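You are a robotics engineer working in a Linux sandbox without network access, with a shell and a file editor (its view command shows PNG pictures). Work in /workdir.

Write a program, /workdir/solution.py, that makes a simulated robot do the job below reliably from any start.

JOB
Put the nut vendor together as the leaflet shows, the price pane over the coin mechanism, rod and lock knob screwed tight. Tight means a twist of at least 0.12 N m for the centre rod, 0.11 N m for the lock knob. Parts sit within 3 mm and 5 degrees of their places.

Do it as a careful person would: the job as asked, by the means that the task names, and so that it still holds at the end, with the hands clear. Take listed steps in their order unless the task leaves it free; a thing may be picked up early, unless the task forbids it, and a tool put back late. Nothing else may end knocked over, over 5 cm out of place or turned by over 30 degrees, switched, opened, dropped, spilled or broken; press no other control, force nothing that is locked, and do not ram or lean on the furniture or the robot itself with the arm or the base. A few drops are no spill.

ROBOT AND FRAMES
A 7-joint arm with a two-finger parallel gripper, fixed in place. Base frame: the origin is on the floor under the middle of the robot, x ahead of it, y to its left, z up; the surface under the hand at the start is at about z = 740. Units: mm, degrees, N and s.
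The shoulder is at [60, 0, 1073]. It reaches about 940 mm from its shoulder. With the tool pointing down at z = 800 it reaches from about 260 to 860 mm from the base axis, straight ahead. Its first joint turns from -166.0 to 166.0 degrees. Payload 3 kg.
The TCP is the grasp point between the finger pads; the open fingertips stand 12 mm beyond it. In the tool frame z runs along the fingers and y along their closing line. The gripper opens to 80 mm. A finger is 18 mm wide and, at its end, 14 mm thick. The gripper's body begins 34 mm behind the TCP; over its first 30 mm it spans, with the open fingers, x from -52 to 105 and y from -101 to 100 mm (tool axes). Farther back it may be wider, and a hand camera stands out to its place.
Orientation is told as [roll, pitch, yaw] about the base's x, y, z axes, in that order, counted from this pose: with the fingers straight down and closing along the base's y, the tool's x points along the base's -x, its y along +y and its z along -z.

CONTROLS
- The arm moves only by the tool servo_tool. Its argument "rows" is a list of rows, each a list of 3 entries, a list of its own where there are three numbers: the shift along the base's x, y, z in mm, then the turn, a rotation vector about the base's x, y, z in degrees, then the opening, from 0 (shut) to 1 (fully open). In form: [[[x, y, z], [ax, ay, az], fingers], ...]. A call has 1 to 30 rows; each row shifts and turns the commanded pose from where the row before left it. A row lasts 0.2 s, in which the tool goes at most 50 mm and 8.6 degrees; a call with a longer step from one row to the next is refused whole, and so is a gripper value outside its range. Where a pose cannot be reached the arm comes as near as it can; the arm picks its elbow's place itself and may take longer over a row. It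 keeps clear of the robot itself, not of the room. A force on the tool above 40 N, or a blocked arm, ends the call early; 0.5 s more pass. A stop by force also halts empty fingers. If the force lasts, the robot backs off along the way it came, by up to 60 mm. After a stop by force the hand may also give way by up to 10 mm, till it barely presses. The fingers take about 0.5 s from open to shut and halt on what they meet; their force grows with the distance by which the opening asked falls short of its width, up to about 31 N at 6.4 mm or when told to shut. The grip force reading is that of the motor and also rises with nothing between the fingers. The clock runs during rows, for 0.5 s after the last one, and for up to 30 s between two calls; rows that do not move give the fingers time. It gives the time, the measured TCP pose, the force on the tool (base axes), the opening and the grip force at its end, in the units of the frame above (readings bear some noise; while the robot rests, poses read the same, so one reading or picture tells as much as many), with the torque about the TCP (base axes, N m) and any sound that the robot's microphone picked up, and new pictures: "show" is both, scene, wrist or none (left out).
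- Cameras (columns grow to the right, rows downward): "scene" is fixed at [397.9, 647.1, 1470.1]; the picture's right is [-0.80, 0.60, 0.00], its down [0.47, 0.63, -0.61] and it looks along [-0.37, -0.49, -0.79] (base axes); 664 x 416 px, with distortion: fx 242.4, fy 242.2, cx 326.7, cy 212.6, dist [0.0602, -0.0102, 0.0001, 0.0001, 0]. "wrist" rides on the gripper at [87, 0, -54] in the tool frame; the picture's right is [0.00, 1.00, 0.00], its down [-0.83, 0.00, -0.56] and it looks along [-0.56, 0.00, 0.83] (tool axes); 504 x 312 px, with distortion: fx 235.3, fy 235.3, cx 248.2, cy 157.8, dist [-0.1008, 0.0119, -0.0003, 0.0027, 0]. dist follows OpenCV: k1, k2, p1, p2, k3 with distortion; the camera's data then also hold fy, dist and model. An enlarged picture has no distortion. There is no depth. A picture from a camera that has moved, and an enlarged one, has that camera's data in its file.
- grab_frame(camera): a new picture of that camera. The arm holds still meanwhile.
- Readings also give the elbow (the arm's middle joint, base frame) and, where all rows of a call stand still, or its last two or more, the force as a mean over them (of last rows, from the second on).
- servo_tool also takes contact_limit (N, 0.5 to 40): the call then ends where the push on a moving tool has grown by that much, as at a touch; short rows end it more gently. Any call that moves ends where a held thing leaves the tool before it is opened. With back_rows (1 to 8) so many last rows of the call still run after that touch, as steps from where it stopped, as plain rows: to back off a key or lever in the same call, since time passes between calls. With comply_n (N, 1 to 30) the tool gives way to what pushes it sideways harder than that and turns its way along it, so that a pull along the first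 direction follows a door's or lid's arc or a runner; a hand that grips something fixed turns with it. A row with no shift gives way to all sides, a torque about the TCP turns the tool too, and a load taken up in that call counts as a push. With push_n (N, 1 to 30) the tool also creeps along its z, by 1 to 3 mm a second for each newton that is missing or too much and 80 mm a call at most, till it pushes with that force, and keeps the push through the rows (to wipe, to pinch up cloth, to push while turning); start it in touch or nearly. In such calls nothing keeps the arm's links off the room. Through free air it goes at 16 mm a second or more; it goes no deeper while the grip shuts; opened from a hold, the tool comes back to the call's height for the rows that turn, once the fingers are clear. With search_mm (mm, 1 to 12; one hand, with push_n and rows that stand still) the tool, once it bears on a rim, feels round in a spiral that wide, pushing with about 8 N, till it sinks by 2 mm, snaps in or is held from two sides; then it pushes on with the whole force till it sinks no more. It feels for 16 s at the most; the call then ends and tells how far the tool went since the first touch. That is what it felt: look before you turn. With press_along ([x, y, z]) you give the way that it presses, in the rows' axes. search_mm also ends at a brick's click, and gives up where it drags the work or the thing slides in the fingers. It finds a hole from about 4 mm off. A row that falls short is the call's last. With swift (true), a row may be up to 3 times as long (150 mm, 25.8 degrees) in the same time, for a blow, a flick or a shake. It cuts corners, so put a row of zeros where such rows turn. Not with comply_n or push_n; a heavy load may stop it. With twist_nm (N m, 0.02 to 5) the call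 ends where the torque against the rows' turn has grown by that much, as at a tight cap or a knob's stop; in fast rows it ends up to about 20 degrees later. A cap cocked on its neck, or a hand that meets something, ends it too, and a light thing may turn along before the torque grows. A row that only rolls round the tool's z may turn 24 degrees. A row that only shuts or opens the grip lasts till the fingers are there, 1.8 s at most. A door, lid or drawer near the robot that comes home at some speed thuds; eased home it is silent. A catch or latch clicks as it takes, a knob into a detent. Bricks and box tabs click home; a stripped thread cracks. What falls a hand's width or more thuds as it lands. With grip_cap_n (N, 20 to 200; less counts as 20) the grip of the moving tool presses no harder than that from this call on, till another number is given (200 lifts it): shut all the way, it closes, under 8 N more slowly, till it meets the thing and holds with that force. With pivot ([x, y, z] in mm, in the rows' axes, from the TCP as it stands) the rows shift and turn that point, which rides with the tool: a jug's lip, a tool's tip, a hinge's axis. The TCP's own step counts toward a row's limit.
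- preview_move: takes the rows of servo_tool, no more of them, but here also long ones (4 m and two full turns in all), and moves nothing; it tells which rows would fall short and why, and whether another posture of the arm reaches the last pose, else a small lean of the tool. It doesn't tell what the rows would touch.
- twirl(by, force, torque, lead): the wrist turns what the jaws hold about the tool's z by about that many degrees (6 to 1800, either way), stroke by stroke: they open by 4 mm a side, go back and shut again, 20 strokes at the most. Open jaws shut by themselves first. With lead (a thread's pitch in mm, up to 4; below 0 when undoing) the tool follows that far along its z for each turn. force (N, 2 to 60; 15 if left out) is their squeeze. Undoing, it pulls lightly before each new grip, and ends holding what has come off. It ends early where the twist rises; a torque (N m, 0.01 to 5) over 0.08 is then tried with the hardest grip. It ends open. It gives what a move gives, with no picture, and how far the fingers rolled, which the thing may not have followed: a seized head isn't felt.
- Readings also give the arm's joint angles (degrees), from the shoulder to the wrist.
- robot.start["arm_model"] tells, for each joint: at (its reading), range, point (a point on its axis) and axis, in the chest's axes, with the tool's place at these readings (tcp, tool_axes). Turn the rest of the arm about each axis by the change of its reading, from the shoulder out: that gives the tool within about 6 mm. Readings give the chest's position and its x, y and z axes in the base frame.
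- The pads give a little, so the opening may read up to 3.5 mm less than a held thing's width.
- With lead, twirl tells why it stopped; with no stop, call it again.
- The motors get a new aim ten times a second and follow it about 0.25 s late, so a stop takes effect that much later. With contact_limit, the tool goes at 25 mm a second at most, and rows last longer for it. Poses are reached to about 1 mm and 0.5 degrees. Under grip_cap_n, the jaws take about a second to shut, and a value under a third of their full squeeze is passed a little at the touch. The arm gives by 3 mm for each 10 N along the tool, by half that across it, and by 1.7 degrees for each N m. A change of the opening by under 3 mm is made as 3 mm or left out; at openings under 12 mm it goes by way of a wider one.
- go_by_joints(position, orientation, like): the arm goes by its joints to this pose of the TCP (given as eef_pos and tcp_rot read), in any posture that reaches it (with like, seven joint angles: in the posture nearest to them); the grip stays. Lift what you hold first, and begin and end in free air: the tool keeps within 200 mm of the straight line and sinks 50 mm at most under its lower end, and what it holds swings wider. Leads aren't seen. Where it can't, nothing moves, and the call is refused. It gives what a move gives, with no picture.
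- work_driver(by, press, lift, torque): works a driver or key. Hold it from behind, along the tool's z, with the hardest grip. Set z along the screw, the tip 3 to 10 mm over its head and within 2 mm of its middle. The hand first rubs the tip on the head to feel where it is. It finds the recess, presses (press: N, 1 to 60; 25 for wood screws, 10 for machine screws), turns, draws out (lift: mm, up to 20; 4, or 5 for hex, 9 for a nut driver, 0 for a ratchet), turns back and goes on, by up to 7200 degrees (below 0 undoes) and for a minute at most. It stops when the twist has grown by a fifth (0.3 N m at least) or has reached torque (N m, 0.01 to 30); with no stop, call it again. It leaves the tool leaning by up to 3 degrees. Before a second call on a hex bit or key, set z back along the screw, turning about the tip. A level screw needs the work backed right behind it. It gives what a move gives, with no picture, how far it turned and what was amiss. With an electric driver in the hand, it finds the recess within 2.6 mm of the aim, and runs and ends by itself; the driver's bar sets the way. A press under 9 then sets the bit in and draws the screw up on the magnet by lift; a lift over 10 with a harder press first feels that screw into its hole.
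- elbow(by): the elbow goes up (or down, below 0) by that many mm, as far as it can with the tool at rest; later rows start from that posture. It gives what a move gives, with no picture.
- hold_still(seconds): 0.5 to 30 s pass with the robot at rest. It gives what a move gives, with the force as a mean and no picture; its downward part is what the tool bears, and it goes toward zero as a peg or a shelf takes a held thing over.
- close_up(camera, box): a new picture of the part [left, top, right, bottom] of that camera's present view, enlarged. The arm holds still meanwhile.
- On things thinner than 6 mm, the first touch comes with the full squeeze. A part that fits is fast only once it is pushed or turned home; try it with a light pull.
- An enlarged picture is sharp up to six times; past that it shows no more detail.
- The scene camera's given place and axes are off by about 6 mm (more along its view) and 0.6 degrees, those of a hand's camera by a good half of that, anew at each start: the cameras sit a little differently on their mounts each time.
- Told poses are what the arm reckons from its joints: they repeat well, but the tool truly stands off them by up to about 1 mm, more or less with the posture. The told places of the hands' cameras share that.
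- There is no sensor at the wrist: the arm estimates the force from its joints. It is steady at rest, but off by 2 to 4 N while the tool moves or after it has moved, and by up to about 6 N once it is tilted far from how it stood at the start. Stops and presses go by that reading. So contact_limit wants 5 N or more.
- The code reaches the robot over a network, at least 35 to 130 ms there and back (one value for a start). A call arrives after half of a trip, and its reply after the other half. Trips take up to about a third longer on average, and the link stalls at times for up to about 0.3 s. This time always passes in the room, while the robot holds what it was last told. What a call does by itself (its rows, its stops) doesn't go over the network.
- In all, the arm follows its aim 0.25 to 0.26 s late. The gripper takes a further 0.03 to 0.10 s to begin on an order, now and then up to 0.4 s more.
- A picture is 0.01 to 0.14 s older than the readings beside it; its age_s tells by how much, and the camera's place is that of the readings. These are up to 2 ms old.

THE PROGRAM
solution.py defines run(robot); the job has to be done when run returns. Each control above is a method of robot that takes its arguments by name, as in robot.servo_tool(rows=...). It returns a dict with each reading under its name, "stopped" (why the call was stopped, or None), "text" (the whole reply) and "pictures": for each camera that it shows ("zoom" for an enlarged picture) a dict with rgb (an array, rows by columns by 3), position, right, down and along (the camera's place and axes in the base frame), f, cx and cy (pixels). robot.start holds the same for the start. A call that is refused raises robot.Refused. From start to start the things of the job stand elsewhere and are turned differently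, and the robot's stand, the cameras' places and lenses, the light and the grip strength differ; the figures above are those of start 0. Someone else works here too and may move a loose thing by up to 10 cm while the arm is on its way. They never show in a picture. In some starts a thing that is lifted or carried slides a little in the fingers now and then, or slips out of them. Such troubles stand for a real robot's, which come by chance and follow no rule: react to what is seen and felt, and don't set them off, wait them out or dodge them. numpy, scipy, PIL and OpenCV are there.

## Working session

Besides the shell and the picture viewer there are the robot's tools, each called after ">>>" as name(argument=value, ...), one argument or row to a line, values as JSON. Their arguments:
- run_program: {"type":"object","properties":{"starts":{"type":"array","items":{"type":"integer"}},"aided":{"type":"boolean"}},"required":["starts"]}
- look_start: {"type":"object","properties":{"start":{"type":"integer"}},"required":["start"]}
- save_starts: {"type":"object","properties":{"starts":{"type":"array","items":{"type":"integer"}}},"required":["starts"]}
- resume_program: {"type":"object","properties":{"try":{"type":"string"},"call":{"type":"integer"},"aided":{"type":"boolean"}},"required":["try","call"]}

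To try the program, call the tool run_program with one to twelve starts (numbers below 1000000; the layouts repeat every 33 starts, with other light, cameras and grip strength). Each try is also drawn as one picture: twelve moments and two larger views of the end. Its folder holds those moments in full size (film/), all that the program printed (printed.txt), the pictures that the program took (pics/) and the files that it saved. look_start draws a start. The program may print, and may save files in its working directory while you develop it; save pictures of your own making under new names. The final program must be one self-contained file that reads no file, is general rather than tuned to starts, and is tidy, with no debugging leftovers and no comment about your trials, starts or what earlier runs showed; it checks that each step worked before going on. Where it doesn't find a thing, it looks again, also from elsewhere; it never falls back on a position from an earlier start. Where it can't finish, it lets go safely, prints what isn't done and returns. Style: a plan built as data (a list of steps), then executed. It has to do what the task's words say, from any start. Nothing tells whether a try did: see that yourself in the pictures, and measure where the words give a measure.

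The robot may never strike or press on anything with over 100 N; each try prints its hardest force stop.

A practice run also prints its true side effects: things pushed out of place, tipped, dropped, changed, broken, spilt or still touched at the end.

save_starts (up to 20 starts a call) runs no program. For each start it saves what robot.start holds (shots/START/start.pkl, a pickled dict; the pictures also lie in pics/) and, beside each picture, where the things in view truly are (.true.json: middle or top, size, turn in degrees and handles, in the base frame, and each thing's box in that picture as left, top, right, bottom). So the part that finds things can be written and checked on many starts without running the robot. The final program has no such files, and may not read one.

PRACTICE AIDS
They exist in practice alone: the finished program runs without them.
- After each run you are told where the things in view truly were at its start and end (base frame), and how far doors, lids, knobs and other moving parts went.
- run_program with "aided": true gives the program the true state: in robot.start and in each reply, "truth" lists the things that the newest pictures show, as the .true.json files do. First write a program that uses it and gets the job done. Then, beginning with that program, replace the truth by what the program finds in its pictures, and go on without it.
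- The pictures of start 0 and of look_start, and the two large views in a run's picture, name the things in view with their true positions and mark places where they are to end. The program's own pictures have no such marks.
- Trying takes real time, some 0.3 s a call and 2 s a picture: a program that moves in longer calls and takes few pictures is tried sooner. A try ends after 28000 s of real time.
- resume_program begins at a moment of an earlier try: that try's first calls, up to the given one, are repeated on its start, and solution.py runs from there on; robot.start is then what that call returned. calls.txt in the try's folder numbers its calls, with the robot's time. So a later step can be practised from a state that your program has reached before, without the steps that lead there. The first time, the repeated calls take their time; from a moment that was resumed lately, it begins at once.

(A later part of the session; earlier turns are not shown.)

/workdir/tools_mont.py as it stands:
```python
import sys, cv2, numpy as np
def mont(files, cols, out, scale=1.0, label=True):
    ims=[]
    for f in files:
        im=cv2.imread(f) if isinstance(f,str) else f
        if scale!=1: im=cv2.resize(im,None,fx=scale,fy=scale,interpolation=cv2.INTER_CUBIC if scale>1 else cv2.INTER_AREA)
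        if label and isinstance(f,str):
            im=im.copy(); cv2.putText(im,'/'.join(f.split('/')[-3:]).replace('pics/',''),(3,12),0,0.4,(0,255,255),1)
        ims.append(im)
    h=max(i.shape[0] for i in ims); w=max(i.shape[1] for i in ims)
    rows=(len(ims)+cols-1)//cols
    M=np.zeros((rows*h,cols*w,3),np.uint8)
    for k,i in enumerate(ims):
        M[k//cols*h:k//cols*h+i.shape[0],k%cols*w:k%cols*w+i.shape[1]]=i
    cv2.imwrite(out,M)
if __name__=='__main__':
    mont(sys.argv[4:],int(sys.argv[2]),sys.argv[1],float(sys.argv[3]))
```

```bash
cd /workdir && cat dev/p7_job.py
```

```text
# ---------------------------------------------------------------- the job

# onto: the part that takes it; seats: its poses on that part; entry: how far above a seat they first meet
# thread: how far it is screwed down from its seat; torque: the twist at which it counts as tight
Step = namedtuple("Step", "kind onto seats entry thread torque", defaults=(0, 0))

PLAN = [
    Step(MECHANISM, BODY, [pose(0, -62.5, 39.8)], 44.7),
    Step(DRAWER, BODY, [pose(0, 38, 11.5)], 73),
    Step(DECK, BODY, [pose(0, 0, 78.1)], 50),
    Step(WHEEL, DECK, [pose(0, 0, 10.9)], 39),
    Step(SLEEVE, WHEEL, [pose(x, y, 1.8) for x, y in POCKETS], 12),
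    Step(COVER, DECK, [pose(0, 0, 35)], 15),
    Step(ROD, DECK, [pose(0, 0, 43.9)], 6, thread=6, torque=0.12),
    Step(POST, DECK, [pose(x, y, 10.9) for x, y in CORNERS], 16),
    Step(PRICE_PANE, DECK, [pose(0, -54.6, 26.8)], 94),
    Step(PANE, DECK, [pose(yaw=yaw) @ pose(0, -54.6, 26.8) for yaw in (90, 180, 270)], 94),
    Step(LID, DECK, [pose(0, 0, 113.8)], 34),
    Step(KNOB, LID, [pose(0, 0, 28.3)], 7, thread=6.8, torque=0.11),
]

PITCH = 1.0
OFFSETS = [(0, 0), (0, 0), (0.8, 0), (-0.8, 0), (0, 0.7), (0, -0.7), (1.6, 0), (-1.6, 0)]


class Target(namedtuple("Target", "base seat entry")):
    """A place for a part: a seat on a base, or on the table if there is no base."""

    @property
    def pose(self):
        return self.base.pose @ self.seat if self.base else self.seat

    @property
    def level(self):
        return self.seat[2, 3] + (self.base.level if self.base else 0)


class Fitter(Bench):
    """Takes the parts one by one and sets them on their seats."""

    def __init__(self, robot):
        super().__init__(robot)
        self.seated = []
        self.grasp, self.home, self.gripped = None, None, 0.0

    # ------------------------------------------------------------ taking

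    def approach(self, part, target, shunned):
        """Hovers over the part with a grasp that suits the target, once the part is seen to be there."""
        sign = part.carrier if part.shape.clear else part
        for _ in range(4):
            before = upright(part.pose, part.level)
            grasp = choose_grasp(part.kind, before, target.pose, target.entry, self.others(part), shunned)
            if grasp is None:
                return None
            self.arm.opening = grasp.grip.width + grasp.grip.spare
            self.travel(shifted(before @ grasp.tool, HOVER * UP))
            if not self.recheck(sign):
                self.seek(part if part.kind.colour else part.carrier)
            elif norm(part.pose[:3, 3] - before[:3, 3]) < 5:
                part.pose = part.pose if part.kind.period else part.pose @ pose(yaw=yaw_of(before) - yaw_of(part.pose))
                return grasp
        raise Trouble(f"the {part.kind.name} is not where it is expected")

    def take(self, part, grasp):
        """Closes the fingers on the part and lifts it."""
        arm = self.arm
        T = upright(part.pose, part.pose[2, 3]) @ grasp.tool
        aim = arm.corrected(T)
        if arm.follow([*line(arm.aim, shifted(aim, 30 * UP)), *line(shifted(aim, 30 * UP), aim, 5)], contact_limit=8):
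            raise Trouble(f"the fingers met something on the way to the {part.kind.name}")
        missed = arm.error(T)
        if norm(missed) > 3:
            raise Trouble(f"the arm does not reach the {part.kind.name}")
        arm.fingers(0)
        if abs(arm.width + 1 - grasp.grip.width) > min(2.5, 0.6 * grasp.grip.width):
            raise Trouble(f"the fingers did not close on the {part.kind.name}")
        seat = upright(part.pose, part.level)
        self.home = Target(part.carrier, inv(part.carrier.pose) @ seat if part.carrier else seat, 15 if part.carrier else 0)
        self.held, self.grasp, self.gripped, part.carrier = part, grasp, arm.width, None
        self.in_hand = shifted(inv(grasp.tool), missed[:3] @ T[:3, :3] * (1, 0, 1))
        others = self.others(part)
        if not part.shape.clear:
            found = fit([self.picture(part.corners, 5)], part.shape, part.pose, (0.6, 0.4, 0.3, 0.5, 0.05, 1.0), others,
                        about=grasp.tool[:3, 3], axes=arm.pose[:3, :3])
            if found.share >= part.kind.enough:
                self.in_hand = inv(arm.pose) @ found.pose
        if not self.lift(25):
            self.release(self.home, 0)
            raise Trouble(f"the {part.kind.name} did not come up")

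    def lift(self, height):
        """Draws the held part straight up; if it is caught, eases it back and gives False."""
        arm, start = self.arm, self.arm.aim
        step, limit = (1.5, 9) if self.held.kind in (ROD, KNOB) else (4, 20)
        stopped = arm.shift(height * UP, step, contact_limit=limit)
        self.check_hold()
        if stopped:
            arm.move(start, 2, contact_limit=limit)
        return not stopped

    def check_hold(self):
        if self.arm.width < 0.5 * self.gripped:
            raise Trouble(f"the {self.held.kind.name} slipped out")

    def look_at_pane(self):
        """The pose of the held pane, which the camera sees edge-on, from the two ends of its nearer edge."""
        tool = self.arm.pose
        T = tool @ inv(self.grasp.tool)
        along, across, up = T[:3, 0], tool[:3, 1], T[:3, 2]
        side = np.sign(along @ tool[:3, 0]) * self.held.shape.high[0]
        rows, errors = list(np.diag([1, 0.25, 1])), [0, 0, 0]
        for height, second in ((CHAMFER, 0), (self.held.shape.high[2] - CHAMFER, 1.4 * CHAMFER)):
            corner = apply(T, (side, 0, height))
            view = self.picture(corner[None], 14)
            end = view.strip_end(corner, across, second)
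            if not second:
                T = shifted(T, across * view.strip_offset(end + np.arange(2, 12, 0.5)[:, None] * up, across))
            normal = unit(np.cross(across, end - view.eye)) / 0.15
            rows.append([along @ normal, up @ normal, np.radians(np.cross(across, corner - tool[:3, 3]) @ normal)])
            errors.append((end - corner) @ normal)
        forward, rise, swing = np.linalg.lstsq(np.array(rows), np.array(errors), rcond=None)[0]
        return nudged(T, np.r_[forward * along + rise * up, swing * across], tool[:3, 3])

    def look_at_part(self):
        """The pose of the held part, which may have slid down or swung in the fingers."""
        part, tool = self.held, self.arm.pose
        others = self.others(part)
        view = self.picture(np.vstack([part.corners, part.corners - 8 * UP]), 3)
        options = dict(about=self.grasp.tool[:3, 3], axes=tool[:3, :3])
        fits = [fit([view], part.shape, part.pose, (0.3, 0.3, 0.3, 0.5, 0.5, 0.5), others, **options)]
        across = np.cross(tool[:3, 1], UP)
        for drops in np.arange(1, 13, 0.5).reshape(3, -1):
            swung = [nudged(part.pose, np.r_[0, 0, 0, angle * tool[:3, 1]], tool[:3, 3]) for angle in (-3, 0, 3)]
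            shifts = np.array([x * across - z * UP for x in np.arange(-1.5, 1.6, 0.5) for z in drops])
            for start in scan(view, part.shape, swung, shifts, 0.6, others):
                fits.append(fit([view], part.shape, start, (1, 0.3, 1, 1, 2, 0.5), others, **options))
        return max(fits, key=lambda f: f.share + 0.06 * (f is fits[0])).pose

    def look_in_hand(self):
        self.check_hold()
        self.in_hand = inv(self.arm.pose) @ (self.look_at_pane() if self.held.shape.clear else self.look_at_part())

    # ------------------------------------------------------------ placing

    def mouth(self, target):
        """The pose at which the held part enters its seat; for a pane, between the tops of its posts."""
        T = shifted(target.pose, target.entry * UP)
        if not (self.held.shape.clear and target.base.kind is DECK):
            return T
        tops = []
        for side in (-1, 1):
            foot = apply(target.pose, (side * CORNERS[-1][0], 0, 0))
            post = min(self.all(POST), key=lambda thing: norm(thing.pose[:3, 3] - foot))
            view = self.picture(post.corners[post.corners[:, 2] > post.middle[2]], 10)
            found = fit([view], post.shape, post.pose, (0.3, 0.3, 0.3, 0.6, 0.6, 2), self.others(post), about=np.zeros(3))
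            tops.append(apply(found.pose if found.share >= POST.enough else post.pose, (0, 0, post.shape.high[2])))
        along = tops[1] - tops[0]
        return pose(*np.mean(tops, 0)[:2], T[2, 3], np.degrees(np.arctan2(along[1], along[0])))

    def lookout(self, target, turned):
        """A pose high over the seat, so far aside that the held part neither hides its base nor shows against it."""
        T = shifted(target.pose @ pose(yaw=turned), (target.entry + 20) * UP) @ inv(self.in_hand)
        if self.held.shape.clear:
            aside = 35 * unit((target.pose - target.base.pose)[:3, 3] * (1, 1, 0))
        else:
            aside = min(0, 30 - apply(self.in_hand, self.held.shape.corners)[:, 0].max()) * unit(T[:3, 0] * (1, 1, 0))
        rise = max(0, self.headroom(T), self.headroom(shifted(T, aside)))
        return within_reach(shifted(T, aside + rise * UP)), within_reach(shifted(T, rise * UP))

    def insert(self, target, turned, early, offset):
        """Lines the held part up just over its seat and lowers it; gives how far above the seat it stopped."""
        arm, spin = self.arm, pose(yaw=turned)
        lookout, high = self.lookout(target, turned)
        self.travel(lookout)
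        self.look_in_hand()
        if target.base and not self.recheck(target.base, 10):
            raise Trouble(f"the {target.base.kind.name} is not where it is expected")
        near = arm.corrected(shifted(target.pose @ spin, (target.entry + 12) * UP) @ inv(self.in_hand))
        if arm.follow([*line(arm.aim, high, 8), *line(high, near, 8)], contact_limit=10):
            raise Trouble(f"the {self.held.kind.name} met something over its seat")
        if not self.held.shape.clear:
            self.look_in_hand()
        if target.base and self.recheck(target.base, 4) is False:
            raise Trouble(f"the {target.base.kind.name} is not where it is expected")
        tip, back = self.in_hand[:3, 3], inv(self.in_hand)
        mouth = shifted(self.mouth(target) @ spin, (arm.pose[:3, :2] @ offset) * (1, 1, 0))
        over, seat = shifted(mouth, 3.5 * UP) @ back, target.pose @ spin @ back
        stopped = arm.move(arm.corrected(over), 5, contact_limit=10) or arm.land(over, tip)
        inside = shifted(arm.aim, -7 * UP)
        bottom = shifted(arm.aim, seat[:3, 3] - over[:3, 3] + (early or -2.5) * UP)
        stopped = stopped or arm.follow([*line(arm.aim, inside, 2), *line(inside, bottom, 3)], contact_limit=6.5)
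        if stopped and -arm.error(seat, tip)[2] > early + 2:
            arm.move(bottom, 3, contact_limit=6.5)
        self.check_hold()
        return -arm.error(seat, tip)[2] - early

    def release(self, target, turned):
        """Lets the held part go at the target and draws the fingers up."""
        arm, part = self.arm, self.held
        arm.move(shifted(arm.aim, max(0, arm.at[2] - arm.aim[2, 3]) * UP))
        self.held, part.carrier, part.level = None, target.base, target.level
        part.pose = target.pose @ pose(yaw=turned)
        for wider in (0, 6, 12):
            arm.fingers(release_opening(self.grasp.grip) + wider)
            if not arm.shift(HOVER * UP, 5, contact_limit=10):
                return
        raise Trouble(f"the fingers do not come clear of the {part.kind.name}")

    def put(self, target, turned, early):
        """Sets the held part on its seat; where it meets an edge, it is lined up anew."""
        for offset in OFFSETS:
            if self.insert(target, turned, early, offset) < max(2.5, 0.12 * target.entry) or not self.lift(12):
                return self.release(target, turned)
        raise Trouble(f"the {self.held.kind.name} does not go in")

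    def sits(self, part, target):
        """Looks whether a part sits on the target; if it is seen elsewhere near by, notes that."""
        period = part.kind.period or 1
        T = target.pose @ pose(yaw=period * round((yaw_of(part.pose) - yaw_of(target.pose)) / period))
        for turned in (0, 60):
            if turned:
                self.overlook(part.middle, turned)
            view = self.picture(np.vstack([part.corners, part.corners + 8 * UP]), 5)
            fits = [fit([view], part.shape, shifted(T, rise * UP), (1, 1, 1, 1, 1, 2), self.others(part)) for rise in (0, 3, 6, 10)]
            found = max(fits, key=lambda f: f.share + 0.08 * (f is fits[0]))
            off = apply(found.pose, part.shape.middle) - apply(T, part.shape.middle)
            askew = turn_between(T, found.pose) * (1, 1, part.kind.period > 0)
            if found.share >= part.kind.enough and norm(off) < 2.6 and norm(askew) < 4:
                part.pose, part.level = upright(found.pose, T[2, 3]) if part.kind is WHEEL else T, target.level
                return True
        if found.share >= part.kind.enough:
            part.pose, part.level = found.pose, found.pose[2, 3]
        return False

    def screw(self, part, step, target):
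        """Turns a part down its thread, with the fingers upright, till the twist is well over what counts as tight."""
        arm, grip = self.arm, GRIPS[part.kind.name][0]
        at = apply(part.pose, grip.at)
        T = tool_pose(at, bearing(at) + 100)
        arm.opening = grip.width + grip.spare
        self.travel(shifted(T, HOVER * UP))
        if arm.move(arm.corrected(T), 5, contact_limit=8):
            raise Trouble(f"the fingers met something on the way to the {part.kind.name}")
        for _ in range(3):
            stopped = arm.twirl(1800, 1.6 * step.torque, PITCH)
            if stopped:
                break
        arm.shift((HOVER + step.thread) * UP, 5, contact_limit=10)
        down = self.sits(part, target._replace(seat=shifted(target.seat, -step.thread * UP)))
        if not (down and stopped and "torque" in stopped):
            raise Trouble(f"the {part.kind.name} did not screw tight")

    # ------------------------------------------------------------ the steps

    def recover(self, target):
        """After a trouble: notes where a part that slipped out should have come down, and gets the hand clear."""
        arm, part = self.arm, self.held
        if part and arm.width < 0.5 * self.gripped:
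            fell = upright(arm.pose @ self.in_hand, TABLE)
            place = next((place for place in (self.home, target) if norm((place.pose - fell)[:2, 3]) < 15), Target(None, fell, 0))
            self.held, part.carrier, part.level, part.pose = None, place.base, place.level, place.pose
        if not self.held:
            arm.fingers(max(arm.opening, arm.width + 10))
        arm.move(within_reach(shifted(arm.aim, HOVER * UP)), 5, contact_limit=15)

    def put_back(self):
        self.put(self.home, 0, 0)

    def halfway(self, part, target):
        """A place on the table where the part can be set down, to be taken with a grasp that suits the target."""
        others = self.others(part)
        for at, yaw in itertools.product(self.free_places(part)[:4], range(0, 360, 45)):
            T = pose(*at, yaw)
            if choose_grasp(part.kind, part.pose, T, 0, others) and choose_grasp(part.kind, T, target.pose, target.entry, others):
                return Target(None, T, 0)
        return None

    def bring(self, part, target, shunned):
        """Takes the part and sets it on the target; False if no one grasp serves for both."""
        grasp = self.approach(part, target, shunned)
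        if grasp:
            shunned.append(grasp.tool)
            self.take(part, grasp)
            self.put(target, grasp.turn, grasp.early)
        return grasp is not None

    def seat(self, part, target, shunned):
        """Gets a part onto its seat, by way of the table if it needs two grasps."""
        if part.carrier is target.base and self.sits(part, target):
            return
        if not self.bring(part, target, shunned):
            halfway = None if part.shape.clear else self.halfway(part, target)
            if not (halfway and self.bring(part, halfway, []) and self.bring(part, target, [])):
                raise Trouble(f"there is no way to grasp the {part.kind.name}")
        if not self.sits(part, target):
            raise Trouble(f"the {part.kind.name} does not sit on its seat")

    def persist(self, action, target):
        """Carries out an action at the target, starting afresh after each trouble."""
        trouble = None
        for _ in range(5):
            try:
                if self.held:
                    self.put_back()
                if trouble:
                    self.locate(target.base)
                return action()
            except Trouble as error:
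                trouble = error
                self.recover(target)
        raise trouble

    def do(self, step):
        """Fills the step's seats, the farthest first, each with the nearest part that is left."""
        base = self.all(step.onto)[0]
        for seat in sorted(step.seats, key=lambda seat: -radius((base.pose @ seat)[:3, 3])):
            part = min((thing for thing in self.all(step.kind) if thing not in self.seated), key=lambda thing: radius(thing.middle))
            target = Target(base, seat, step.entry)
            self.persist(functools.partial(self.seat, part, target, []), target)
            if step.torque:
                self.persist(functools.partial(self.screw, part, step, target), target)
            self.seated.append(part)

    def stand_clear(self):
        """Sets down what is still held and raises the hand over everything."""
        if self.held:
            with contextlib.suppress(Trouble):
                self.put_back()
        if self.held:
            with contextlib.suppress(Trouble):
                self.lay_down()
        self.arm.shift(max(0, self.headroom(self.arm.aim) + 60) * UP, 8, contact_limit=15)

    def lay_down(self):
        """Lowers the held part onto a free place of the table till it touches, and lets it go."""
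        part, arm = self.held, self.arm
        for at in self.free_places(part)[:1]:
            self.travel(pose(*at + 30 * UP, yaw_of(part.pose)) @ inv(self.in_hand))
        arm.shift((TABLE - (arm.pose @ self.in_hand)[2, 3] - 3) * UP, 4, contact_limit=6.5)
        self.release(Target(None, arm.pose @ self.in_hand, 0), 0)


def run(robot):
    fitter, done = Fitter(robot), 0
    try:
        fitter.take_stock()
        for step in PLAN:
            fitter.do(step)
            done += 1
    except Trouble as trouble:
        print(f"Stopped: {trouble}.")
    fitter.stand_clear()
    if done < len(PLAN):
        print("Not done:", ", ".join(step.kind.name for step in PLAN[done:]))
    else:
        print("The nut vendor is put together; the rod and the lock knob are screwed tight.")
```

```bash
cd /workdir && cat dev/p2_vision.py dev/tail.py dev/t_job.py dev/t_tight.py dev/off.py; ls runs tmp
```

```text
# ---------------------------------------------------------------- pictures and fitting

class View:
    """A picture without distortion, its camera's pose, and the things that hide others in it."""

    def __init__(self, picture, mount=np.eye(4), screens=()):
        self.rgb, self.f = picture["rgb"], picture["f"]
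        self.centre = np.array([picture["cx"], picture["cy"]]) - 0.5
        axes = np.array([picture["right"], picture["down"], picture["along"]]).T
        self.told = frame(Rotation.from_matrix(axes).as_matrix(), picture["position"])
        self.pose = self.told @ mount
        self.size = np.array(self.rgb.shape[1::-1])
        self.screens = list(screens)
        self.smooth = cv2.GaussianBlur(self.rgb.astype(np.float32), (0, 0), 0.7)

    @property
    def eye(self):
        return self.pose[:3, 3]

    def project(self, points):
        q = (points - self.eye) @ self.pose[:3, :3]
        return q[..., :2] / np.maximum(q[..., 2:], 1.0) * self.f + self.centre

    def ground(self, pixels, z):
        """Where the pixels' rays meet the level z."""
        pixels = np.asarray(pixels, float)
        ray = np.concatenate([(pixels - self.centre) / self.f, np.ones(pixels.shape[:-1] + (1,))], -1) @ self.pose[:3, :3].T
        return self.eye + ray * (z - self.eye[2]) / np.minimum(ray[..., 2:], -1e-3)

    def within(self, pixels, margin=3):
        return ((pixels > margin) & (pixels < self.size - 1 - margin)).all(-1)

    def scale(self, point):
        """Pixels to a millimetre at that point."""
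        return self.f / max((point - self.eye) @ self.pose[:3, 2], 1.0)

    def colours(self, pixels):
        flat = pixels.reshape(len(pixels), -1, 2).astype(np.float32)
        got = cv2.remap(self.smooth, flat, None, cv2.INTER_CUBIC, borderMode=cv2.BORDER_REPLICATE)
        return got.reshape(pixels.shape[:-1] + (3,))

    def hidden(self, points, others=()):
        out = np.zeros(len(points), bool)
        for shape, T in [*others, *self.screens]:
            out |= shape.hides(apply(inv(T), points), apply(inv(T), self.eye))
        return out

    def visible(self, shape, T, others=(), most=1500):
        """The shape's edge points and directions (own axes) that this view shows."""
        p, t, outward = (a[::1 + len(a) // most] for a in shape.edges_from(apply(inv(T), self.eye)))
        keep = self.within(self.project(apply(T, p)))
        keep &= norm(np.cross(unit(apply(inv(T), self.eye) - p), t)) > 0.2
        keep[keep] = ~self.hidden(apply(T, p[keep] + 0.15 * outward[keep]), [(shape, T), *others])
        return p[keep], t[keep]

    def lines(self, T, p, t):
        """Pixels of edge points and the unit normals of their edges in the picture."""
        at = self.project(apply(T, p))
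        along = unit(self.project(apply(T, p + 0.1 * t)) - at)
        return at, np.c_[-along[:, 1], along[:, 0]]

    def edges_near(self, at, normal, reach):
        """For each point, the offset to the likeliest edge along its normal, and that edge's strength."""
        steps = np.arange(-reach - 1.5, reach + 1.6, 0.5)
        along = np.c_[normal[:, 1], -normal[:, 0]]
        grid = at[:, None] + steps[:, None] * normal[:, None]
        strip = np.mean([self.colours(grid + k * along[:, None]) for k in (-1.5, 0, 1.5)], 0)
        slope = norm(strip[:, 2:] - strip[:, :-2])
        steps = steps[2:-2]
        left, mid, right = slope[:, :-2], slope[:, 1:-1], slope[:, 2:]
        strength = np.clip((mid - 1.5) / (mid + 5.0), 0, 1) * ((mid >= left) & (mid > right))
        best = np.argmax(strength * np.exp(-0.5 * (steps / (0.8 * reach)) ** 2), 1)
        pick = np.arange(len(at)), best
        bend = np.minimum(left[pick] - 2 * mid[pick] + right[pick], -1e-6)
        return steps[best] + np.clip(0.25 * (left[pick] - right[pick]) / bend, -0.5, 0.5), strength[pick]

    def strip_end(self, point, across, second=0.0):
        """Where, near the point, a strip 3 mm wide changes its look, and again `second` mm on, while the ground beside it does not."""
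        middles = point + np.arange(-10, 10, 0.1)[:, None] * unit(np.cross(point - self.eye, across))
        lanes = np.array([-0.75, -0.25, 0.25, 0.75]) + np.array([[0], [-3.4], [3.4]])
        profile = cv2.blur(self.colours(self.project(middles[:, None, None] + lanes[..., None] * across)).mean(2), (1, 5))
        slope, middles = norm(profile[4:] - profile[:-4]), middles[2:-2]
        clarity = slope[:, 0] / (slope[:, 0] + 1.5 * slope[:, 1:].sum(1) + 30)
        clarity += 0.8 * np.roll(clarity, -round(10 * second))
        return middles[np.argmax(clarity * (1.5 + np.exp(-(norm(middles - point) / 2) ** 2)))]

    def strip_offset(self, points, across):
        """How far across from the points lies the middle of a strip 2 to 3 mm wide."""
        steps = np.arange(-34, 35) * 0.1
        profile = self.colours(self.project(points[:, None] + steps[:, None] * across)).mean(0)
        slope = np.convolve(norm(profile[2:] - profile[:-2]), [1, 2, 1], "same")
        middles = np.arange(17, len(slope) - 17)
        mirrored = sum(np.minimum(slope[middles - half], slope[middles + half]) for half in range(8, 18))
        return steps[1 + middles[np.argmax(mirrored)]]

    def responses(self, spread):
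        """For eight edge directions, how clearly such an edge runs within `spread` pixels."""
        gx, gy = (cv2.Sobel(self.smooth, -1, *d, ksize=3) / 8 for d in ((1, 0), (0, 1)))
        slopes = [norm(gx * np.cos(a) + gy * np.sin(a)) for a in np.arange(8) * np.pi / 8]
        size = 2 * int(spread) + 1
        kernel = cv2.getStructuringElement(cv2.MORPH_ELLIPSE, (size, size))
        out = []
        for k, slope in enumerate(slopes):
            clean = np.maximum(slope - 1.5 * slopes[k - 4] - 1.5, 0).astype(np.float32)
            out.append(cv2.GaussianBlur(cv2.dilate(clean / (clean + 5), kernel), (0, 0), 0.5 + 0.5 * spread))
        return np.array(out)


def scan(view, shape, poses, shifts, spread, others=(), keep=1):
    """Tries each pose with each shift, `spread` mm apart; gives the best shift of the best poses."""
    maps = view.responses(0.6 * spread * view.scale(apply(poses[0], shape.middle)))
    found = []
    for T in poses:
        p, t = view.visible(shape, T, others, 500)
        if len(p) < 12:
            continue
        normal = view.lines(T, p, t)[1]
        bins = np.round(np.arctan2(normal[:, 1], normal[:, 0]) * 8 / np.pi).astype(int) % 8
        at = view.project(apply(T, p) + shifts[:, None])
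        u, v = np.clip(np.round(at), 0, view.size - 1).astype(int).transpose(2, 0, 1)
        score = np.where(view.within(at, 0), maps[bins, v, u], 0.1).mean(1)
        found.append((score.max(), shifted(T, shifts[score.argmax()])))
    return [T for _, T in sorted(found, key=lambda pair: -pair[0])[:keep]]


def level_scan(view, shape, T, span, count, yaws, others, keep=1):
    """A scan over level shifts up to `span` and the given turns."""
    grid = np.linspace(-span, span, 2 * count + 1)
    poses = [nudged(T, np.array([0, 0, 0, 0, 0, yaw]), apply(T, shape.middle)) for yaw in yaws]
    return scan(view, shape, poses, np.array([(x, y, 0) for x in grid for y in grid]), span / count, others, keep)


def adjust(items, slack, values, reaches):
    """Finds the values that draw shapes' edges onto the edges in pictures.

    items: (view, shape, place, others), where place(values) is the shape's pose.
    slack: how far each value is expected to lie from zero.
    Gives the values and, for each item, the numbers of edge points that fit and that are in view.
    """
    stiff = np.diag(1 / np.maximum(np.asarray(slack, float), 1e-3) ** 2)
    for k, reach in enumerate(reaches):
        if k in (0, 2):
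            seen = [view.visible(shape, place(values), others) for view, shape, place, others in items]
        counts = np.array([len(p) for p, _ in seen])
        if counts.sum() < 10:
            return values, 0 * counts, counts
        rows, errors, strengths = [], [], []
        for (view, _, place, _), (p, t) in zip(items, seen):
            if len(p):
                at, normal = view.lines(place(values), p, t)
                offset, strength = view.edges_near(at, normal, reach)
                moved = [view.project(apply(place(values + step), p)) for step in 0.01 * np.eye(len(values))]
                rows.append(((np.array(moved) - at) * normal).sum(-1).T / 0.01)
                errors.append(offset)
                strengths.append(strength)
        J, error, strength = np.vstack(rows), np.concatenate(errors), np.concatenate(strengths)
        trust = strength * np.repeat(np.minimum(1.0, 60 / np.maximum(counts, 1)), counts) / 0.35 ** 2
        step = np.zeros(len(values))
        for width in (1.5 * reach, 1.0 * reach, 0.7 * reach, 0.7 * reach):
            w = trust * np.clip(1 - ((error - J @ step) / width) ** 2, 0, 1) ** 2
            step = np.linalg.solve(J.T @ (J * w[:, None]) + stiff, J.T @ (w * error) - stiff @ values)
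        values = values + step
    good = (np.abs(error - J @ step) < 0.9) & (strength > 0.2)
    return values, np.array([part.sum() for part in np.split(good, np.cumsum(counts)[:-1])]), counts


Fit = namedtuple("Fit", "pose share points")


def fit(views, shape, prior, slack, others=(), start=None, about=None, axes=np.eye(3), reaches=(6, 4, 2.5, 1.5, 1.5)):
    """The shape's pose in the views, and the share of its visible edge points that lie on edges.

    slack: the expected error of `prior`, as shifts (mm) and turns (degrees)
    along `axes` about the shape's point `about`. The search begins at `start`.
    """
    about = shape.middle if about is None else about
    pivot = apply(prior, about)

    def place(values):
        return nudged(prior, np.r_[axes @ values[:3], axes @ values[3:]], pivot)

    start = prior if start is None else start
    values = np.r_[(apply(start, about) - pivot) @ axes, turn_between(prior, start) @ axes]
    values, good, counts = adjust([(view, shape, place, others) for view in views], slack, values, reaches)
    return Fit(place(values), good.sum() / max(counts.sum(), 1), int(counts.sum()))


ON_TABLE = (6, 6, 0.3, 0.1, 0.1, 6)
UNCALIBRATED = (6, 6, 6, 0.4, 0.4, 6)


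def match(view, kind, rough, span, others=(), any_yaw=False, slack=ON_TABLE):
    """The best fit of a standing part within `span` of a rough pose."""
    shape = kind.shape
    step = np.clip(400 / norm((shape.high - shape.low)[:2]), 2.5, 8)
    yaws = np.arange(0, kind.period, step) if any_yaw else step * np.arange(-2, 3)
    fits = [Fit(rough, 0.0, 0)]
    for coarse in level_scan(view, shape, rough, span, 10, yaws if kind.period else [0], others, 3):
        for fine in level_scan(view, shape, coarse, 1 + span / 8, 5, [-step / 3, 0, step / 3] if kind.period else [0], others):
            fits.append(fit([view], shape, fine, slack, others, reaches=(4, 3, 2, 1.5, 1.5)))
    best = max(fits, key=lambda found: found.share)
    if any_yaw and kind.period == 360 and best.points:
        pivot = apply(best.pose, (0, kind.patch[2], 0))
        for yaw in (90, 180, 270):
            turned = nudged(best.pose, np.array([0, 0, 0, 0, 0, yaw]), pivot)
            fits.append(fit([view], shape, turned, slack, others, reaches=(4, 3, 2, 1.5, 1.5)))
    return max(fits, key=lambda found: found.share)


# ================================================================ DEV ONLY
import pickle as _pickle, sys as _sys, os as _os, time as _time
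_LOG=[]; _T0=_time.time()
def _draw(view,items,others=(),text=None,scale=1):
    im=cv2.resize(np.ascontiguousarray(view.rgb[:,:,::-1]),None,fx=scale,fy=scale,interpolation=cv2.INTER_CUBIC)
    for shape,T in items:
        p,t=view.visible(shape,T,others)
        if not len(p): continue
        at,n=view.lines(T,p,t); off,st=view.edges_near(at,n,1.5)
        for a,o,s in zip(at,off,st):
            q=((a+0.5)*scale-0.5)*16
            cv2.circle(im,(int(q[0]),int(q[1])),10,(0,255,0) if abs(o)<0.9 and s>0.2 else (255,0,255),-1,cv2.LINE_AA,4)
    if text: cv2.putText(im,text,(3,14),0,0.5,(0,255,255),1)
    return im
def _names(): return {id(v.shape):k for k,v in globals().items() if isinstance(v,Kind) and k!='PRICE_PANE'}|{id(v):'='+k for k,v in globals().items() if isinstance(v,Shape)}
def _items(items):
    n=_names(); return [(n[id(s)],T.copy()) for s,T in items if id(s) in n]
class _Robot:
    def __init__(s,r): s._r=r; s.start=r.start; s.Refused=r.Refused; s.n=0; s.npic=0; s.clock=0
    def __getattr__(s,name):
        f=getattr(s._r,name)
        def g(**k):
            s.n+=1
            try: r=f(**k)
            except s.Refused as e: log('   REFUSED',name,str(e)[:300]); raise
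            s.clock=r.get('clock',s.clock)
            if name!='close_up' and 'eef_pos' in r:
                extra=[l for l in r['text'].split('\n') if ':' not in l or l.split(':')[0] not in ('clock','eef_pos','tcp_rot','force','mean force','moment','width','finger_force','joint angles','elbow','chest position','chest axes','stops so far')]
                with open('arm.txt','a') as f_: f_.write(f"{s.n} {r['clock']} {_sys._getframe(3).f_code.co_name}/{_sys._getframe(2).f_code.co_name} {name} {len(k.get('rows',()))} at{r['eef_pos']} rot{r['tcp_rot']} q{np.round(r['joint angles']).astype(int).tolist()} F{r['force']} M{r['moment']} w{r['width']} {' | '.join(extra)[:300]}\n")
            if r.get('stopped'): log(f'   #{s.n} stop:',r['stopped'][:70])
            if name=='close_up': s.npic+=1; s.last=r['pictures']['zoom']
            return r
        return g
VERBOSE=True
_lastview=[None]
_pic=Bench.picture
def _picture(self,*a,**k):
    v=_pic(self,*a,**k); v.n=self.robot.n; _lastview[0]=v
    with open('log.pkl','ab') as f: _pickle.dump(dict(n=v.n,pic=self.robot.last,T=self.arm.pose,w=self.arm.width,mount=self.mount,by=_sys._getframe(1).f_code.co_name),f)
    return v
Bench.picture=_picture
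def _note(tag,views,shape,prior,others,r,**more):
    name=_names().get(id(shape),'?'); v=views[0]; d=r.pose[:3,3]-prior[:3,3]
    txt=f"{v.n} {tag} {name} {r.share:.2f}/{r.points}"
    log('   ',txt,'at',r.pose[:3,3].round(1),round(yaw_of(r.pose),1),'d',d.round(2),turn_between(prior,r.pose).round(1))
    _os.makedirs('dbg',exist_ok=True); cv2.imwrite(f'dbg/{v.n:04d}_{tag}_{name.strip("=")}.jpg',_draw(v,[(shape,r.pose)],others,txt),[1,92])
    with open('fits.pkl','ab') as f: _pickle.dump(dict(n=[v.n for v in views],tag=tag,name=name,prior=prior,others=_items(others),pose=r.pose,share=r.share,points=r.points,**more),f)
_match,_fit=match,fit; _depth=[0]
def match(view,kind,rough,span,others=(),**k):
    _depth[0]+=1
    try: r=_match(view,kind,rough,span,others,**k)
    finally: _depth[0]-=1
    _note(_sys._getframe(1).f_code.co_name,[view],kind.shape,rough,others,r,span=span,k=k); return r
def fit(views,shape,prior,slack,others=(),**k):
    r=_fit(views,shape,prior,slack,others,**k)
    if not _depth[0] and _sys._getframe(1).f_code.co_name not in ('look_at_part','look_at_pane'): _note(_sys._getframe(1).f_code.co_name,views,shape,prior,others,r,slack=slack,k=k)
    return r
np.set_printoptions(suppress=True,linewidth=200)

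_slip=Fitter.look_in_hand
def _look_in_hand(self,*a):
    prior=self.arm.pose@self.in_hand; _slip(self,*a); T=self.arm.pose@self.in_hand; v=_lastview[0]; o=self.others(self.held)
    p,t=v.visible(self.held.shape,T,o); sh=0
    if len(p): off,st=v.edges_near(*v.lines(T,p,t),1.5); sh=np.mean((abs(off)<0.9)&(st>0.2))
    _note('inhand',[v],self.held.shape,prior,o,Fit(T,sh,len(p)),tool=self.arm.pose)
Fitter.look_in_hand=_look_in_hand
def log(*a):
    with open('log.txt','a') as f: print(*a,file=f)
def _wrap(cls,name,show):
    f=getattr(cls,name)
    def g(self,*a,**k):
        r=f(self,*a,**k); t=show(self,a,r)
        if t: log(f'  #{self.robot.n} {name}',t)
        return r
    setattr(cls,name,g)
_wrap(Fitter,'approach',lambda b,a,g: g and f"cost {g.cost:.1f} at{g.grip.at} tilt {np.degrees(np.arcsin(g.tool[2,0])):.0f} tw {twist(a[0].pose@g.tool):.0f}>{twist(a[1].pose@pose(yaw=g.turn)@g.tool):.0f} st {stretch(a[0].pose@g.tool):.0f} early {g.early}")
_wrap(Fitter,'take',lambda b,a,r: f"width {b.gripped} F{b.arm.force}")
_wrap(Fitter,'insert',lambda b,a,r: f"{'JAM ' if r>2.5 else ''}left {r:.1f} off{a[3]} F{b.arm.force}")
_wrap(Fitter,'sits',lambda b,a,r: str(r))
_wrap(Bench,'seek',lambda b,a,r: f"SEEK {a[0].kind.name} {a[0].middle.round(0)}")
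_wrap(Bench,'unwind',lambda b,a,r: str(np.round(b.arm.joints)))
_wrap(Fitter,'halfway',lambda b,a,r: f"HALFWAY {r and r.pose[:3,3].round()}")
_wrap(Fitter,'mouth',lambda b,a,r: b.held.shape.clear and f"{(inv(a[0].pose)@r)[:2,3].round(2)} {yaw_of(inv(a[0].pose)@r):.2f}")
_wrap(Arm,'land',lambda b,a,r: str(b.error(*a[:2]).round(2)))
_wrap(Arm,'twirl',lambda b,a,r: f"{r} rolled {b.reply.get('fingers rolled')} at {b.at}")
_ti=Trouble.__init__
def _tinit(self,msg): _ti(self,msg); log('TROUBLE',msg); print('TROUBLE',msg[:70])
Trouble.__init__=_tinit
_se=View.strip_end
def _strip_end(v,point,across,*a):
    e=_se(v,point,across,*a); s=(e-point)@unit(np.cross(point-v.eye,across)); im=np.ascontiguousarray(v.rgb[:,:,::-1]).copy()
    for q,c in ((point,(0,0,255)),(e,(0,255,255))):
        for y in (-3,3): cv2.circle(im,tuple(np.round(v.project(q+y*across)).astype(int).tolist()),2,c,-1)
    cv2.putText(im,f'{v.n} {s:.2f}',(3,14),0,0.5,(0,255,255),1); _os.makedirs('dbg',exist_ok=True); cv2.imwrite(f'dbg/{v.n:04d}_end.jpg',im); log('    end',v.n,round(s,2)); return e
View.strip_end=_strip_end
def _save(b,k):
    ix={id(t):i for i,t in enumerate(b.things)}; names={id(v):n for n,v in globals().items() if isinstance(v,Kind)}
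    d=dict(things=[(names[id(t.kind)],t.pose,ix.get(id(t.carrier))) for t in b.things],levels=[t.level for t in b.things],seated=[ix[id(t)] for t in b.seated],mount=b.mount,camera=b.camera,lens=b.lens,
           aim=b.arm.aim,opening=b.arm.opening,table=b.chart.table,n=b.robot.n,k=k)
    _pickle.dump(d,open(f'state{k}.pkl','wb'))
def _restore(robot):
    "resume: /workdir/resume.txt holds the path of a state file"
    d=_pickle.load(open(open('/workdir/resume.txt').read().strip(),'rb'))
    r=_Robot(robot); r.n=d['n']; rep=r.hold_still(seconds=0.5)
    r.start=dict(rep,pictures=dict(wrist=d['lens'])); b=Fitter(r)
    b.things=[Thing(globals()[n],T) for n,T,_ in d['things']]
    for t,(_,_,c) in zip(b.things,d['things']): t.carrier=None if c is None else b.things[c]
    for t,z in zip(b.things,d.get('levels') or [t.pose[2,3] for t in b.things]): t.level=z
    b.seated=[b.things[i] for i in d['seated']]; b.mount=d['mount']; b.camera=d['camera']; b.arm.aim=d['aim']; b.arm.opening=d['opening']
    b.chart=Chart([],d['table']); return b,d['k']
def run(robot):
    b=None
    try:
        if robot.start.get('clock',0)<0.5:
            b=Fitter(_Robot(robot)); b.take_stock(); k0=0
            log('mount',b.mount[:3,3].round(2),turn_between(np.eye(4),b.mount).round(2))
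        else: b,k0=_restore(robot)
        for k in range(k0,min(len(PLAN),int(open('/workdir/last.txt').read()))):
            _save(b,k); log(f'STEP {k} {PLAN[k].kind.name} after call {b.robot.n} clock {b.robot.clock:.0f} real {_time.time()-_T0:.0f}')
            b.do(PLAN[k])
        _save(b,k+1); print('END after call',b.robot.n,'real',round(_time.time()-_T0))
    except Trouble as e: print('GAVE UP at step',k if b.chart and 'k' in dir() else None,e)
    try:
        t=b.all(BODY)[0]; b.held=None if b.arm.opening else b.held
        b.travel(within_reach(b.aimed(t.middle+(0,0,60),430,0,-5))); cv2.imwrite('end.png',b.picture(np.vstack([t.corners,t.corners+(0,0,120)]),5).rgb[:,:,::-1])
    except Exception as e: print('no end view',e)
_screw=Fitter.screw
def _screw2(self,part,step,target):
    _screw(self,part,step,target)
    arm=self.arm; grip=GRIPS[part.kind.name][0]; at=apply(part.pose,grip.at); T=tool_pose(at,bearing(at)+60)
    arm.opening=grip.width+grip.spare; self.travel(shifted(T,HOVER*UP)); arm.move(arm.corrected(T),5,contact_limit=8); arm.fingers(0)
    out=[]
    for k in range(16):
        arm.follow([nudged(arm.aim,np.r_[0,0,0,0,0,-1.0],arm.aim[:3,3])]); out.append((round(heading(arm.pose)-heading(T),1),arm.reply['moment'][2]))
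        if abs(out[-1][1]-out[0][1])>0.3: break
    log('TIGHT',part.kind.name,out); print('TIGHT',[(float(a),b) for a,b in out])
    arm.fingers(grip.width+grip.spare); arm.shift(HOVER*UP,5)
Fitter.screw=_screw2
exec(open('/workdir/dev/core.py').read())
for _f in ('p6_grasp','p7_job'): exec(open(f'/workdir/dev/{_f}.py').read())
import time
def state(path):
    d=pickle.load(open(path,'rb')); b=Fitter.__new__(Fitter)
    b.things=[Thing(globals()[n],T) for n,T,_ in d['things']]
    for t,(_,_,c) in zip(b.things,d['things']): t.carrier=None if c is None else b.things[c]
    for t,z in zip(b.things,d.get('levels') or [t.pose[2,3] for t in b.things]): t.level=z
    b.seated=[b.things[i] for i in d['seated']]; b.held=None; b.mount=d['mount']; b.camera=d['camera']; b.chart=Chart([],d['table']); return b
def tilt_of(g): return round(np.degrees(np.arcsin(g.tool[2,0])))
runs:
002_start1
003_start7
004_start7
005_start7
006_start7
007_start7
008_start5
009_start5
010_start10
010_start12
010_start15
010_start17
010_start2
010_start3
010_start6
010_start9
011_start2
011_start7
012_start3
013_start3
014_start3
015_start3
016_start3
017_start3
018_start3
019_start3
020_start3
021_start3
022_start3
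023_start3
024_start12
024_start9
025_start9
026_start12
026_start4
027_start3
028_start3
029_start3
030_start0
030_start1
030_start2
030_start4

tmp:
a.py
b1.pkl
b2.pkl
b3.pkl
c12.txt
c4.txt
cal_026_start12.png
cal_026_start4.png
dev_backup1
leaf.png
m.png
m1.png
m2.png
m3.png
m5.pkl
s3_knob.pkl
s3_p9.pkl
s3_pane.pkl
s3_post4.pkl
st.py
```

```bash
cd /workdir && grep -h twirl runs/030_start1/arm.txt runs/030_start0/arm.txt | cut -c1-520; grep -h "STEP\|TIGHT" runs/030_start1/log.txt | cut -c1-400; ls runs/030_start1; cat dev/core.py | head -40
```

```text
285 532.6 screw/g twirl 0 at[530.3, 403.6, 941.0] rot[0.4, -0.2, -60.2] q[40, 20, 0, 111, -1, 48, 101] F[2.1, -1.3, 0.3] M[0.12, 0.18, -0.12] w25.3 fingers rolled: 1100.0 | strokes: 7
286 600.7 screw/g twirl 0 at[530.7, 402.9, 940.4] rot[-0.1, -0.5, -60.9] q[39, 21, 2, 110, -1, 49, 102] F[0.4, 1.0, -0.1] M[-0.28, 0.04, -0.03] w25.5 fingers rolled: 1080.0 | strokes: 7
287 668.3 screw/g twirl 0 at[530.1, 404.3, 940.2] rot[0.2, -0.5, -60.9] q[39, 21, 2, 111, -2, 49, 103] F[1.0, 1.5, 0.2] M[-0.2, 0.17, -0.19] w25.5 fingers rolled: 900.0 | strokes: 7
296 716.2 screw/g twirl 0 at[530.3, 402.9, 936.2] rot[-0.2, -0.2, 98.4] q[23, 22, 19, 111, -10, 48, -52] F[-1.0, -0.9, 0.1] M[-0.06, -0.25, -0.18] w25.3 fingers rolled: 277.0 | strokes: 4 | stopped: the twist at the wrist rose to the torque asked for
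547 1156.5 screw/g twirl 0 at[530.7, 403.0, 973.8] rot[0.5, -0.8, -59.7] q[36, 18, 5, 110, -3, 52, 102] F[-0.4, -0.7, -0.6] M[-0.02, -0.05, -0.15] w40.7 fingers rolled: 1100.0 | strokes: 7
548 1216.4 screw/g twirl 0 at[530.5, 403.3, 972.2] rot[0.0, -0.7, -59.5] q[36, 18, 5, 109, -3, 53, 102] F[-1.2, -0.8, -0.2] M[-0.02, -0.19, 0.09] w40.7 fingers rolled: 900.0 | strokes: 6
549 1241.5 screw/g twirl 0 at[530.5, 403.4, 972.1] rot[-0.4, -0.5, -14.4] q[31, 18, 10, 109, -5, 53, 58] F[-0.5, -0.7, -0.8] M[-0.12, -0.23, -0.04] w39.5 fingers rolled: 149.0 | strokes: 3 | stopped: the twist at the wrist rose to the torque asked for
259 538.4 screw/g twirl 0 at[530.5, 261.7, 937.6] rot[-0.2, -0.7, -71.4] q[28, 9, 2, 128, -1, 43, 102] F[0.5, 0.2, 2.4] M[-0.03, 0.04, 0.13] w25.1 fingers rolled: 1100.0 | strokes: 7
260 605.3 screw/g twirl 0 at[531.1, 261.4, 933.8] rot[-0.4, -0.9, -72.1] q[25, 10, 5, 128, -2, 43, 103] F[1.7, 0.6, 1.3] M[0.06, 0.19, 0.09] w25.7 fingers rolled: 1080.0 | strokes: 7
261 671.4 screw/g twirl 0 at[530.2, 261.5, 933.5] rot[0.0, -0.4, -71.9] q[24, 9, 5, 129, -2, 42, 102] F[0.1, -1.3, 1.2] M[0.29, 0.04, 0.08] w25.7 fingers rolled: 900.0 | strokes: 6
270 752.1 screw/g twirl 0 at[528.9, 263.8, 937.0] rot[0.0, -0.2, -70.5] q[26, 9, 4, 129, -1, 42, 101] F[1.0, 0.1, 1.0] M[0.04, 0.2, 0.05] w25.4 fingers rolled: 920.0 | strokes: 6
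271 803.6 screw/g twirl 0 at[530.2, 261.4, 936.5] rot[0.0, 0.2, 83.6] q[12, 9, 17, 129, -4, 42, -51] F[0.7, 0.7, 1.1] M[0.1, 0.17, -0.15] w25.1 fingers rolled: 258.0 | strokes: 6 | stopped: the twist at the wrist rose to the torque asked for
515 1274.8 screw/g twirl 0 at[530.4, 261.8, 972.1] rot[0.2, 0.5, -70.8] q[21, 5, 8, 128, 0, 47, 100] F[0.8, 1.4, 2.2] M[-0.06, 0.13, 0.12] w40.6 hardest press of base, trunk or arm so far: 44 N | fingers rolled: 1100.0 | strokes: 7
516 1334.2 screw/g twirl 0 at[530.0, 262.2, 969.9] rot[0.1, -0.3, -71.2] q[20, 6, 9, 127, -2, 47, 102] F[0.9, 1.0, 1.7] M[0.03, 0.01, 0.0] w40.6 hardest press of base, trunk or arm so far: 44 N | fingers rolled: 900.0 | strokes: 6
517 1366.9 screw/g twirl 0 at[530.2, 261.7, 969.8] rot[0.0, -0.3, 101.3] q[11, 6, 18, 128, -2, 47, -71] F[1.5, 0.5, 2.3] M[-0.11, 0.1, 0.0] w40.6 hardest press of base, trunk or arm so far: 44 N | fingers rolled: 174.0 | strokes: 4 | stopped: the twist at the wrist rose to the torque asked for
STEP 0 coin mechanism after call 62 clock 132 real 115
STEP 1 coin drawer after call 82 clock 168 real 147
STEP 2 deck after call 106 clock 211 real 188
STEP 3 wheel after call 128 clock 247 real 224
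STEP 4 sleeve after call 151 clock 280 real 259
STEP 5 chute cover after call 216 clock 374 real 368
STEP 6 centre rod after call 262 clock 435 real 435
TIGHT centre rod [(np.float64(-0.4), 0.2), (np.float64(-1.4), 0.12), (np.float64(-2.5), 0.24), (np.float64(-3.6), 0.22), (np.float64(-4.5), 0.32), (np.float64(-5.6), 0.24), (np.float64(-6.5), 0.24), (np.float64(-7.6), 0.24), (np.float64(-8.5), 0.27), (np.float64(-9.6), 0.27), (np.float64(-10.7), 0.24), (np.float64(-11.7), 0.18), (np.float64(-12.7), 0.19), (np.float64(-13.7), 0.02), (np.float64(-14
STEP 7 post after call 319 clock 741 real 901
STEP 8 price pane after call 404 clock 867 real 1070
STEP 9 clear pane after call 429 clock 908 real 1134
STEP 10 lid after call 502 clock 1023 real 1346
STEP 11 lock knob after call 523 clock 1057 real 1384
TIGHT lock knob [(np.float64(-0.3), 0.17), (np.float64(-1.4), 0.25), (np.float64(-2.5), 0.33), (np.float64(-3.1), 0.27), (np.float64(-4.3), 0.26), (np.float64(-5.4), 0.27), (np.float64(-6.3), 0.33), (np.float64(-7.4), 0.25), (np.float64(-8.3), 0.17), (np.float64(-9.2), 0.26), (np.float64(-10.2), 0.28), (np.float64(-11.3), 0.29), (np.float64(-12.3), 0.34), (np.float64(-13.2), 0.32), (np.float64(-14
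arm.txt
calls.txt
dbg
end.png
film
film.png
fits.pkl
log.pkl
log.txt
pics
printed.txt
solution.py
state0.pkl
state1.pkl
state10.pkl
state11.pkl
state12.pkl
state2.pkl
state3.pkl
state4.pkl
state5.pkl
state6.pkl
state7.pkl
state8.pkl
state9.pkl
import pickle,sys,os
for _f in ('p1_geom','p2_vision','p3_parts','p4_arm','p5_bench'): exec(open(f'/workdir/dev/{_f}.py').read())
sys.path.insert(0,'/workdir')
from tools_mont import mont
def tukey(error, width): return np.clip(1 - (error / width) ** 2, 0, 1) ** 2
def load(run): return pickle.load(open(f'/workdir/runs/{run}/log.pkl','rb'))
def draw(view,items,scale=2,others=(),crop=None,text=None):
    im=cv2.resize(np.ascontiguousarray(view.rgb[:,:,::-1]),None,fx=scale,fy=scale,interpolation=cv2.INTER_CUBIC)
    allp=[]
    for shape,T in items:
        p,t=view.visible(shape,T,others)
        if not len(p): continue
        at,n=view.lines(T,p,t); off,st=view.edges_near(at,n,1.5); allp.append(at)
        for a,o,s in zip(at,off,st):
            c=(0,255,0) if abs(o)<0.9 and s>0.2 else (255,0,255)
            q=((a+0.5)*scale-0.5)*16
            cv2.circle(im,(int(q[0]),int(q[1])),12,c,-1,cv2.LINE_AA,4)
    if crop is not None and allp:
        a=np.vstack(allp)*scale; lo=np.maximum(a.min(0)-crop,0).astype(int); hi=(a.max(0)+crop).astype(int); im=np.ascontiguousarray(im[lo[1]:hi[1],lo[0]:hi[0]])
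    if text: cv2.putText(im,text,(3,14),0,0.5,(0,255,255),1)
    return im
def ortho(view,T,xr,yr,ppm=6,grid=10):
    "picture on the plane z=0 of frame T"
    xs=np.arange(xr[0],xr[1],1/ppm); ys=np.arange(yr[1],yr[0],-1/ppm)
    X,Y=np.meshgrid(xs,ys); P=apply(T,np.stack([X,Y,0*X],-1)); uv=view.project(P).astype(np.float32)
    im=cv2.remap(np.ascontiguousarray(view.rgb[:,:,::-1]),uv,None,cv2.INTER_CUBIC); ov=im.copy()
    for x in np.arange(np.ceil(xr[0]/grid)*grid,xr[1],grid):
        u=int(round((x-xr[0])*ppm)); cv2.line(ov,(u,0),(u,im.shape[0]),(0,255,255),1); cv2.putText(im,'%g'%x,(u+2,10),0,0.35,(0,255,255),1);cv2.putText(ov,'%g'%x,(u+2,10),0,0.35,(0,255,255),1)
    for y in np.arange(np.ceil(yr[0]/grid)*grid,yr[1],grid):
        v=int(round((yr[1]-y)*ppm)); cv2.line(ov,(0,v),(im.shape[1],v),(0,255,255),1); cv2.putText(im,'%g'%y,(0,v-2),0,0.35,(0,255,255),1);cv2.putText(ov,'%g'%y,(0,v-2),0,0.35,(0,255,255),1)
    return cv2.addWeighted(im,0.7,ov,0.3,0)
XZ=frame(np.array([[1,0,0],[0,0,-1],[0,1,0.]]))  # plane x,z
YZ=frame(np.array([[0,0,1],[1,0,0],[0,1,0.]]))  # plane y,z
def bundle(objs,mount=np.eye(4),free_mount=True,view_sigma=(0.35,0.03),reaches=(8,6,4,3,2,1.5,1.5,1.5),verbose=True):
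    """objs: list of dict(make,dims,free,T,views,slack)."""
    allv=[]
    for o in objs:
        for v in o['views']:
            if not any(v is a for a in allv): allv.append(v)
    for v in allv: v.corr=getattr(v,'corr',np.zeros(6))
```

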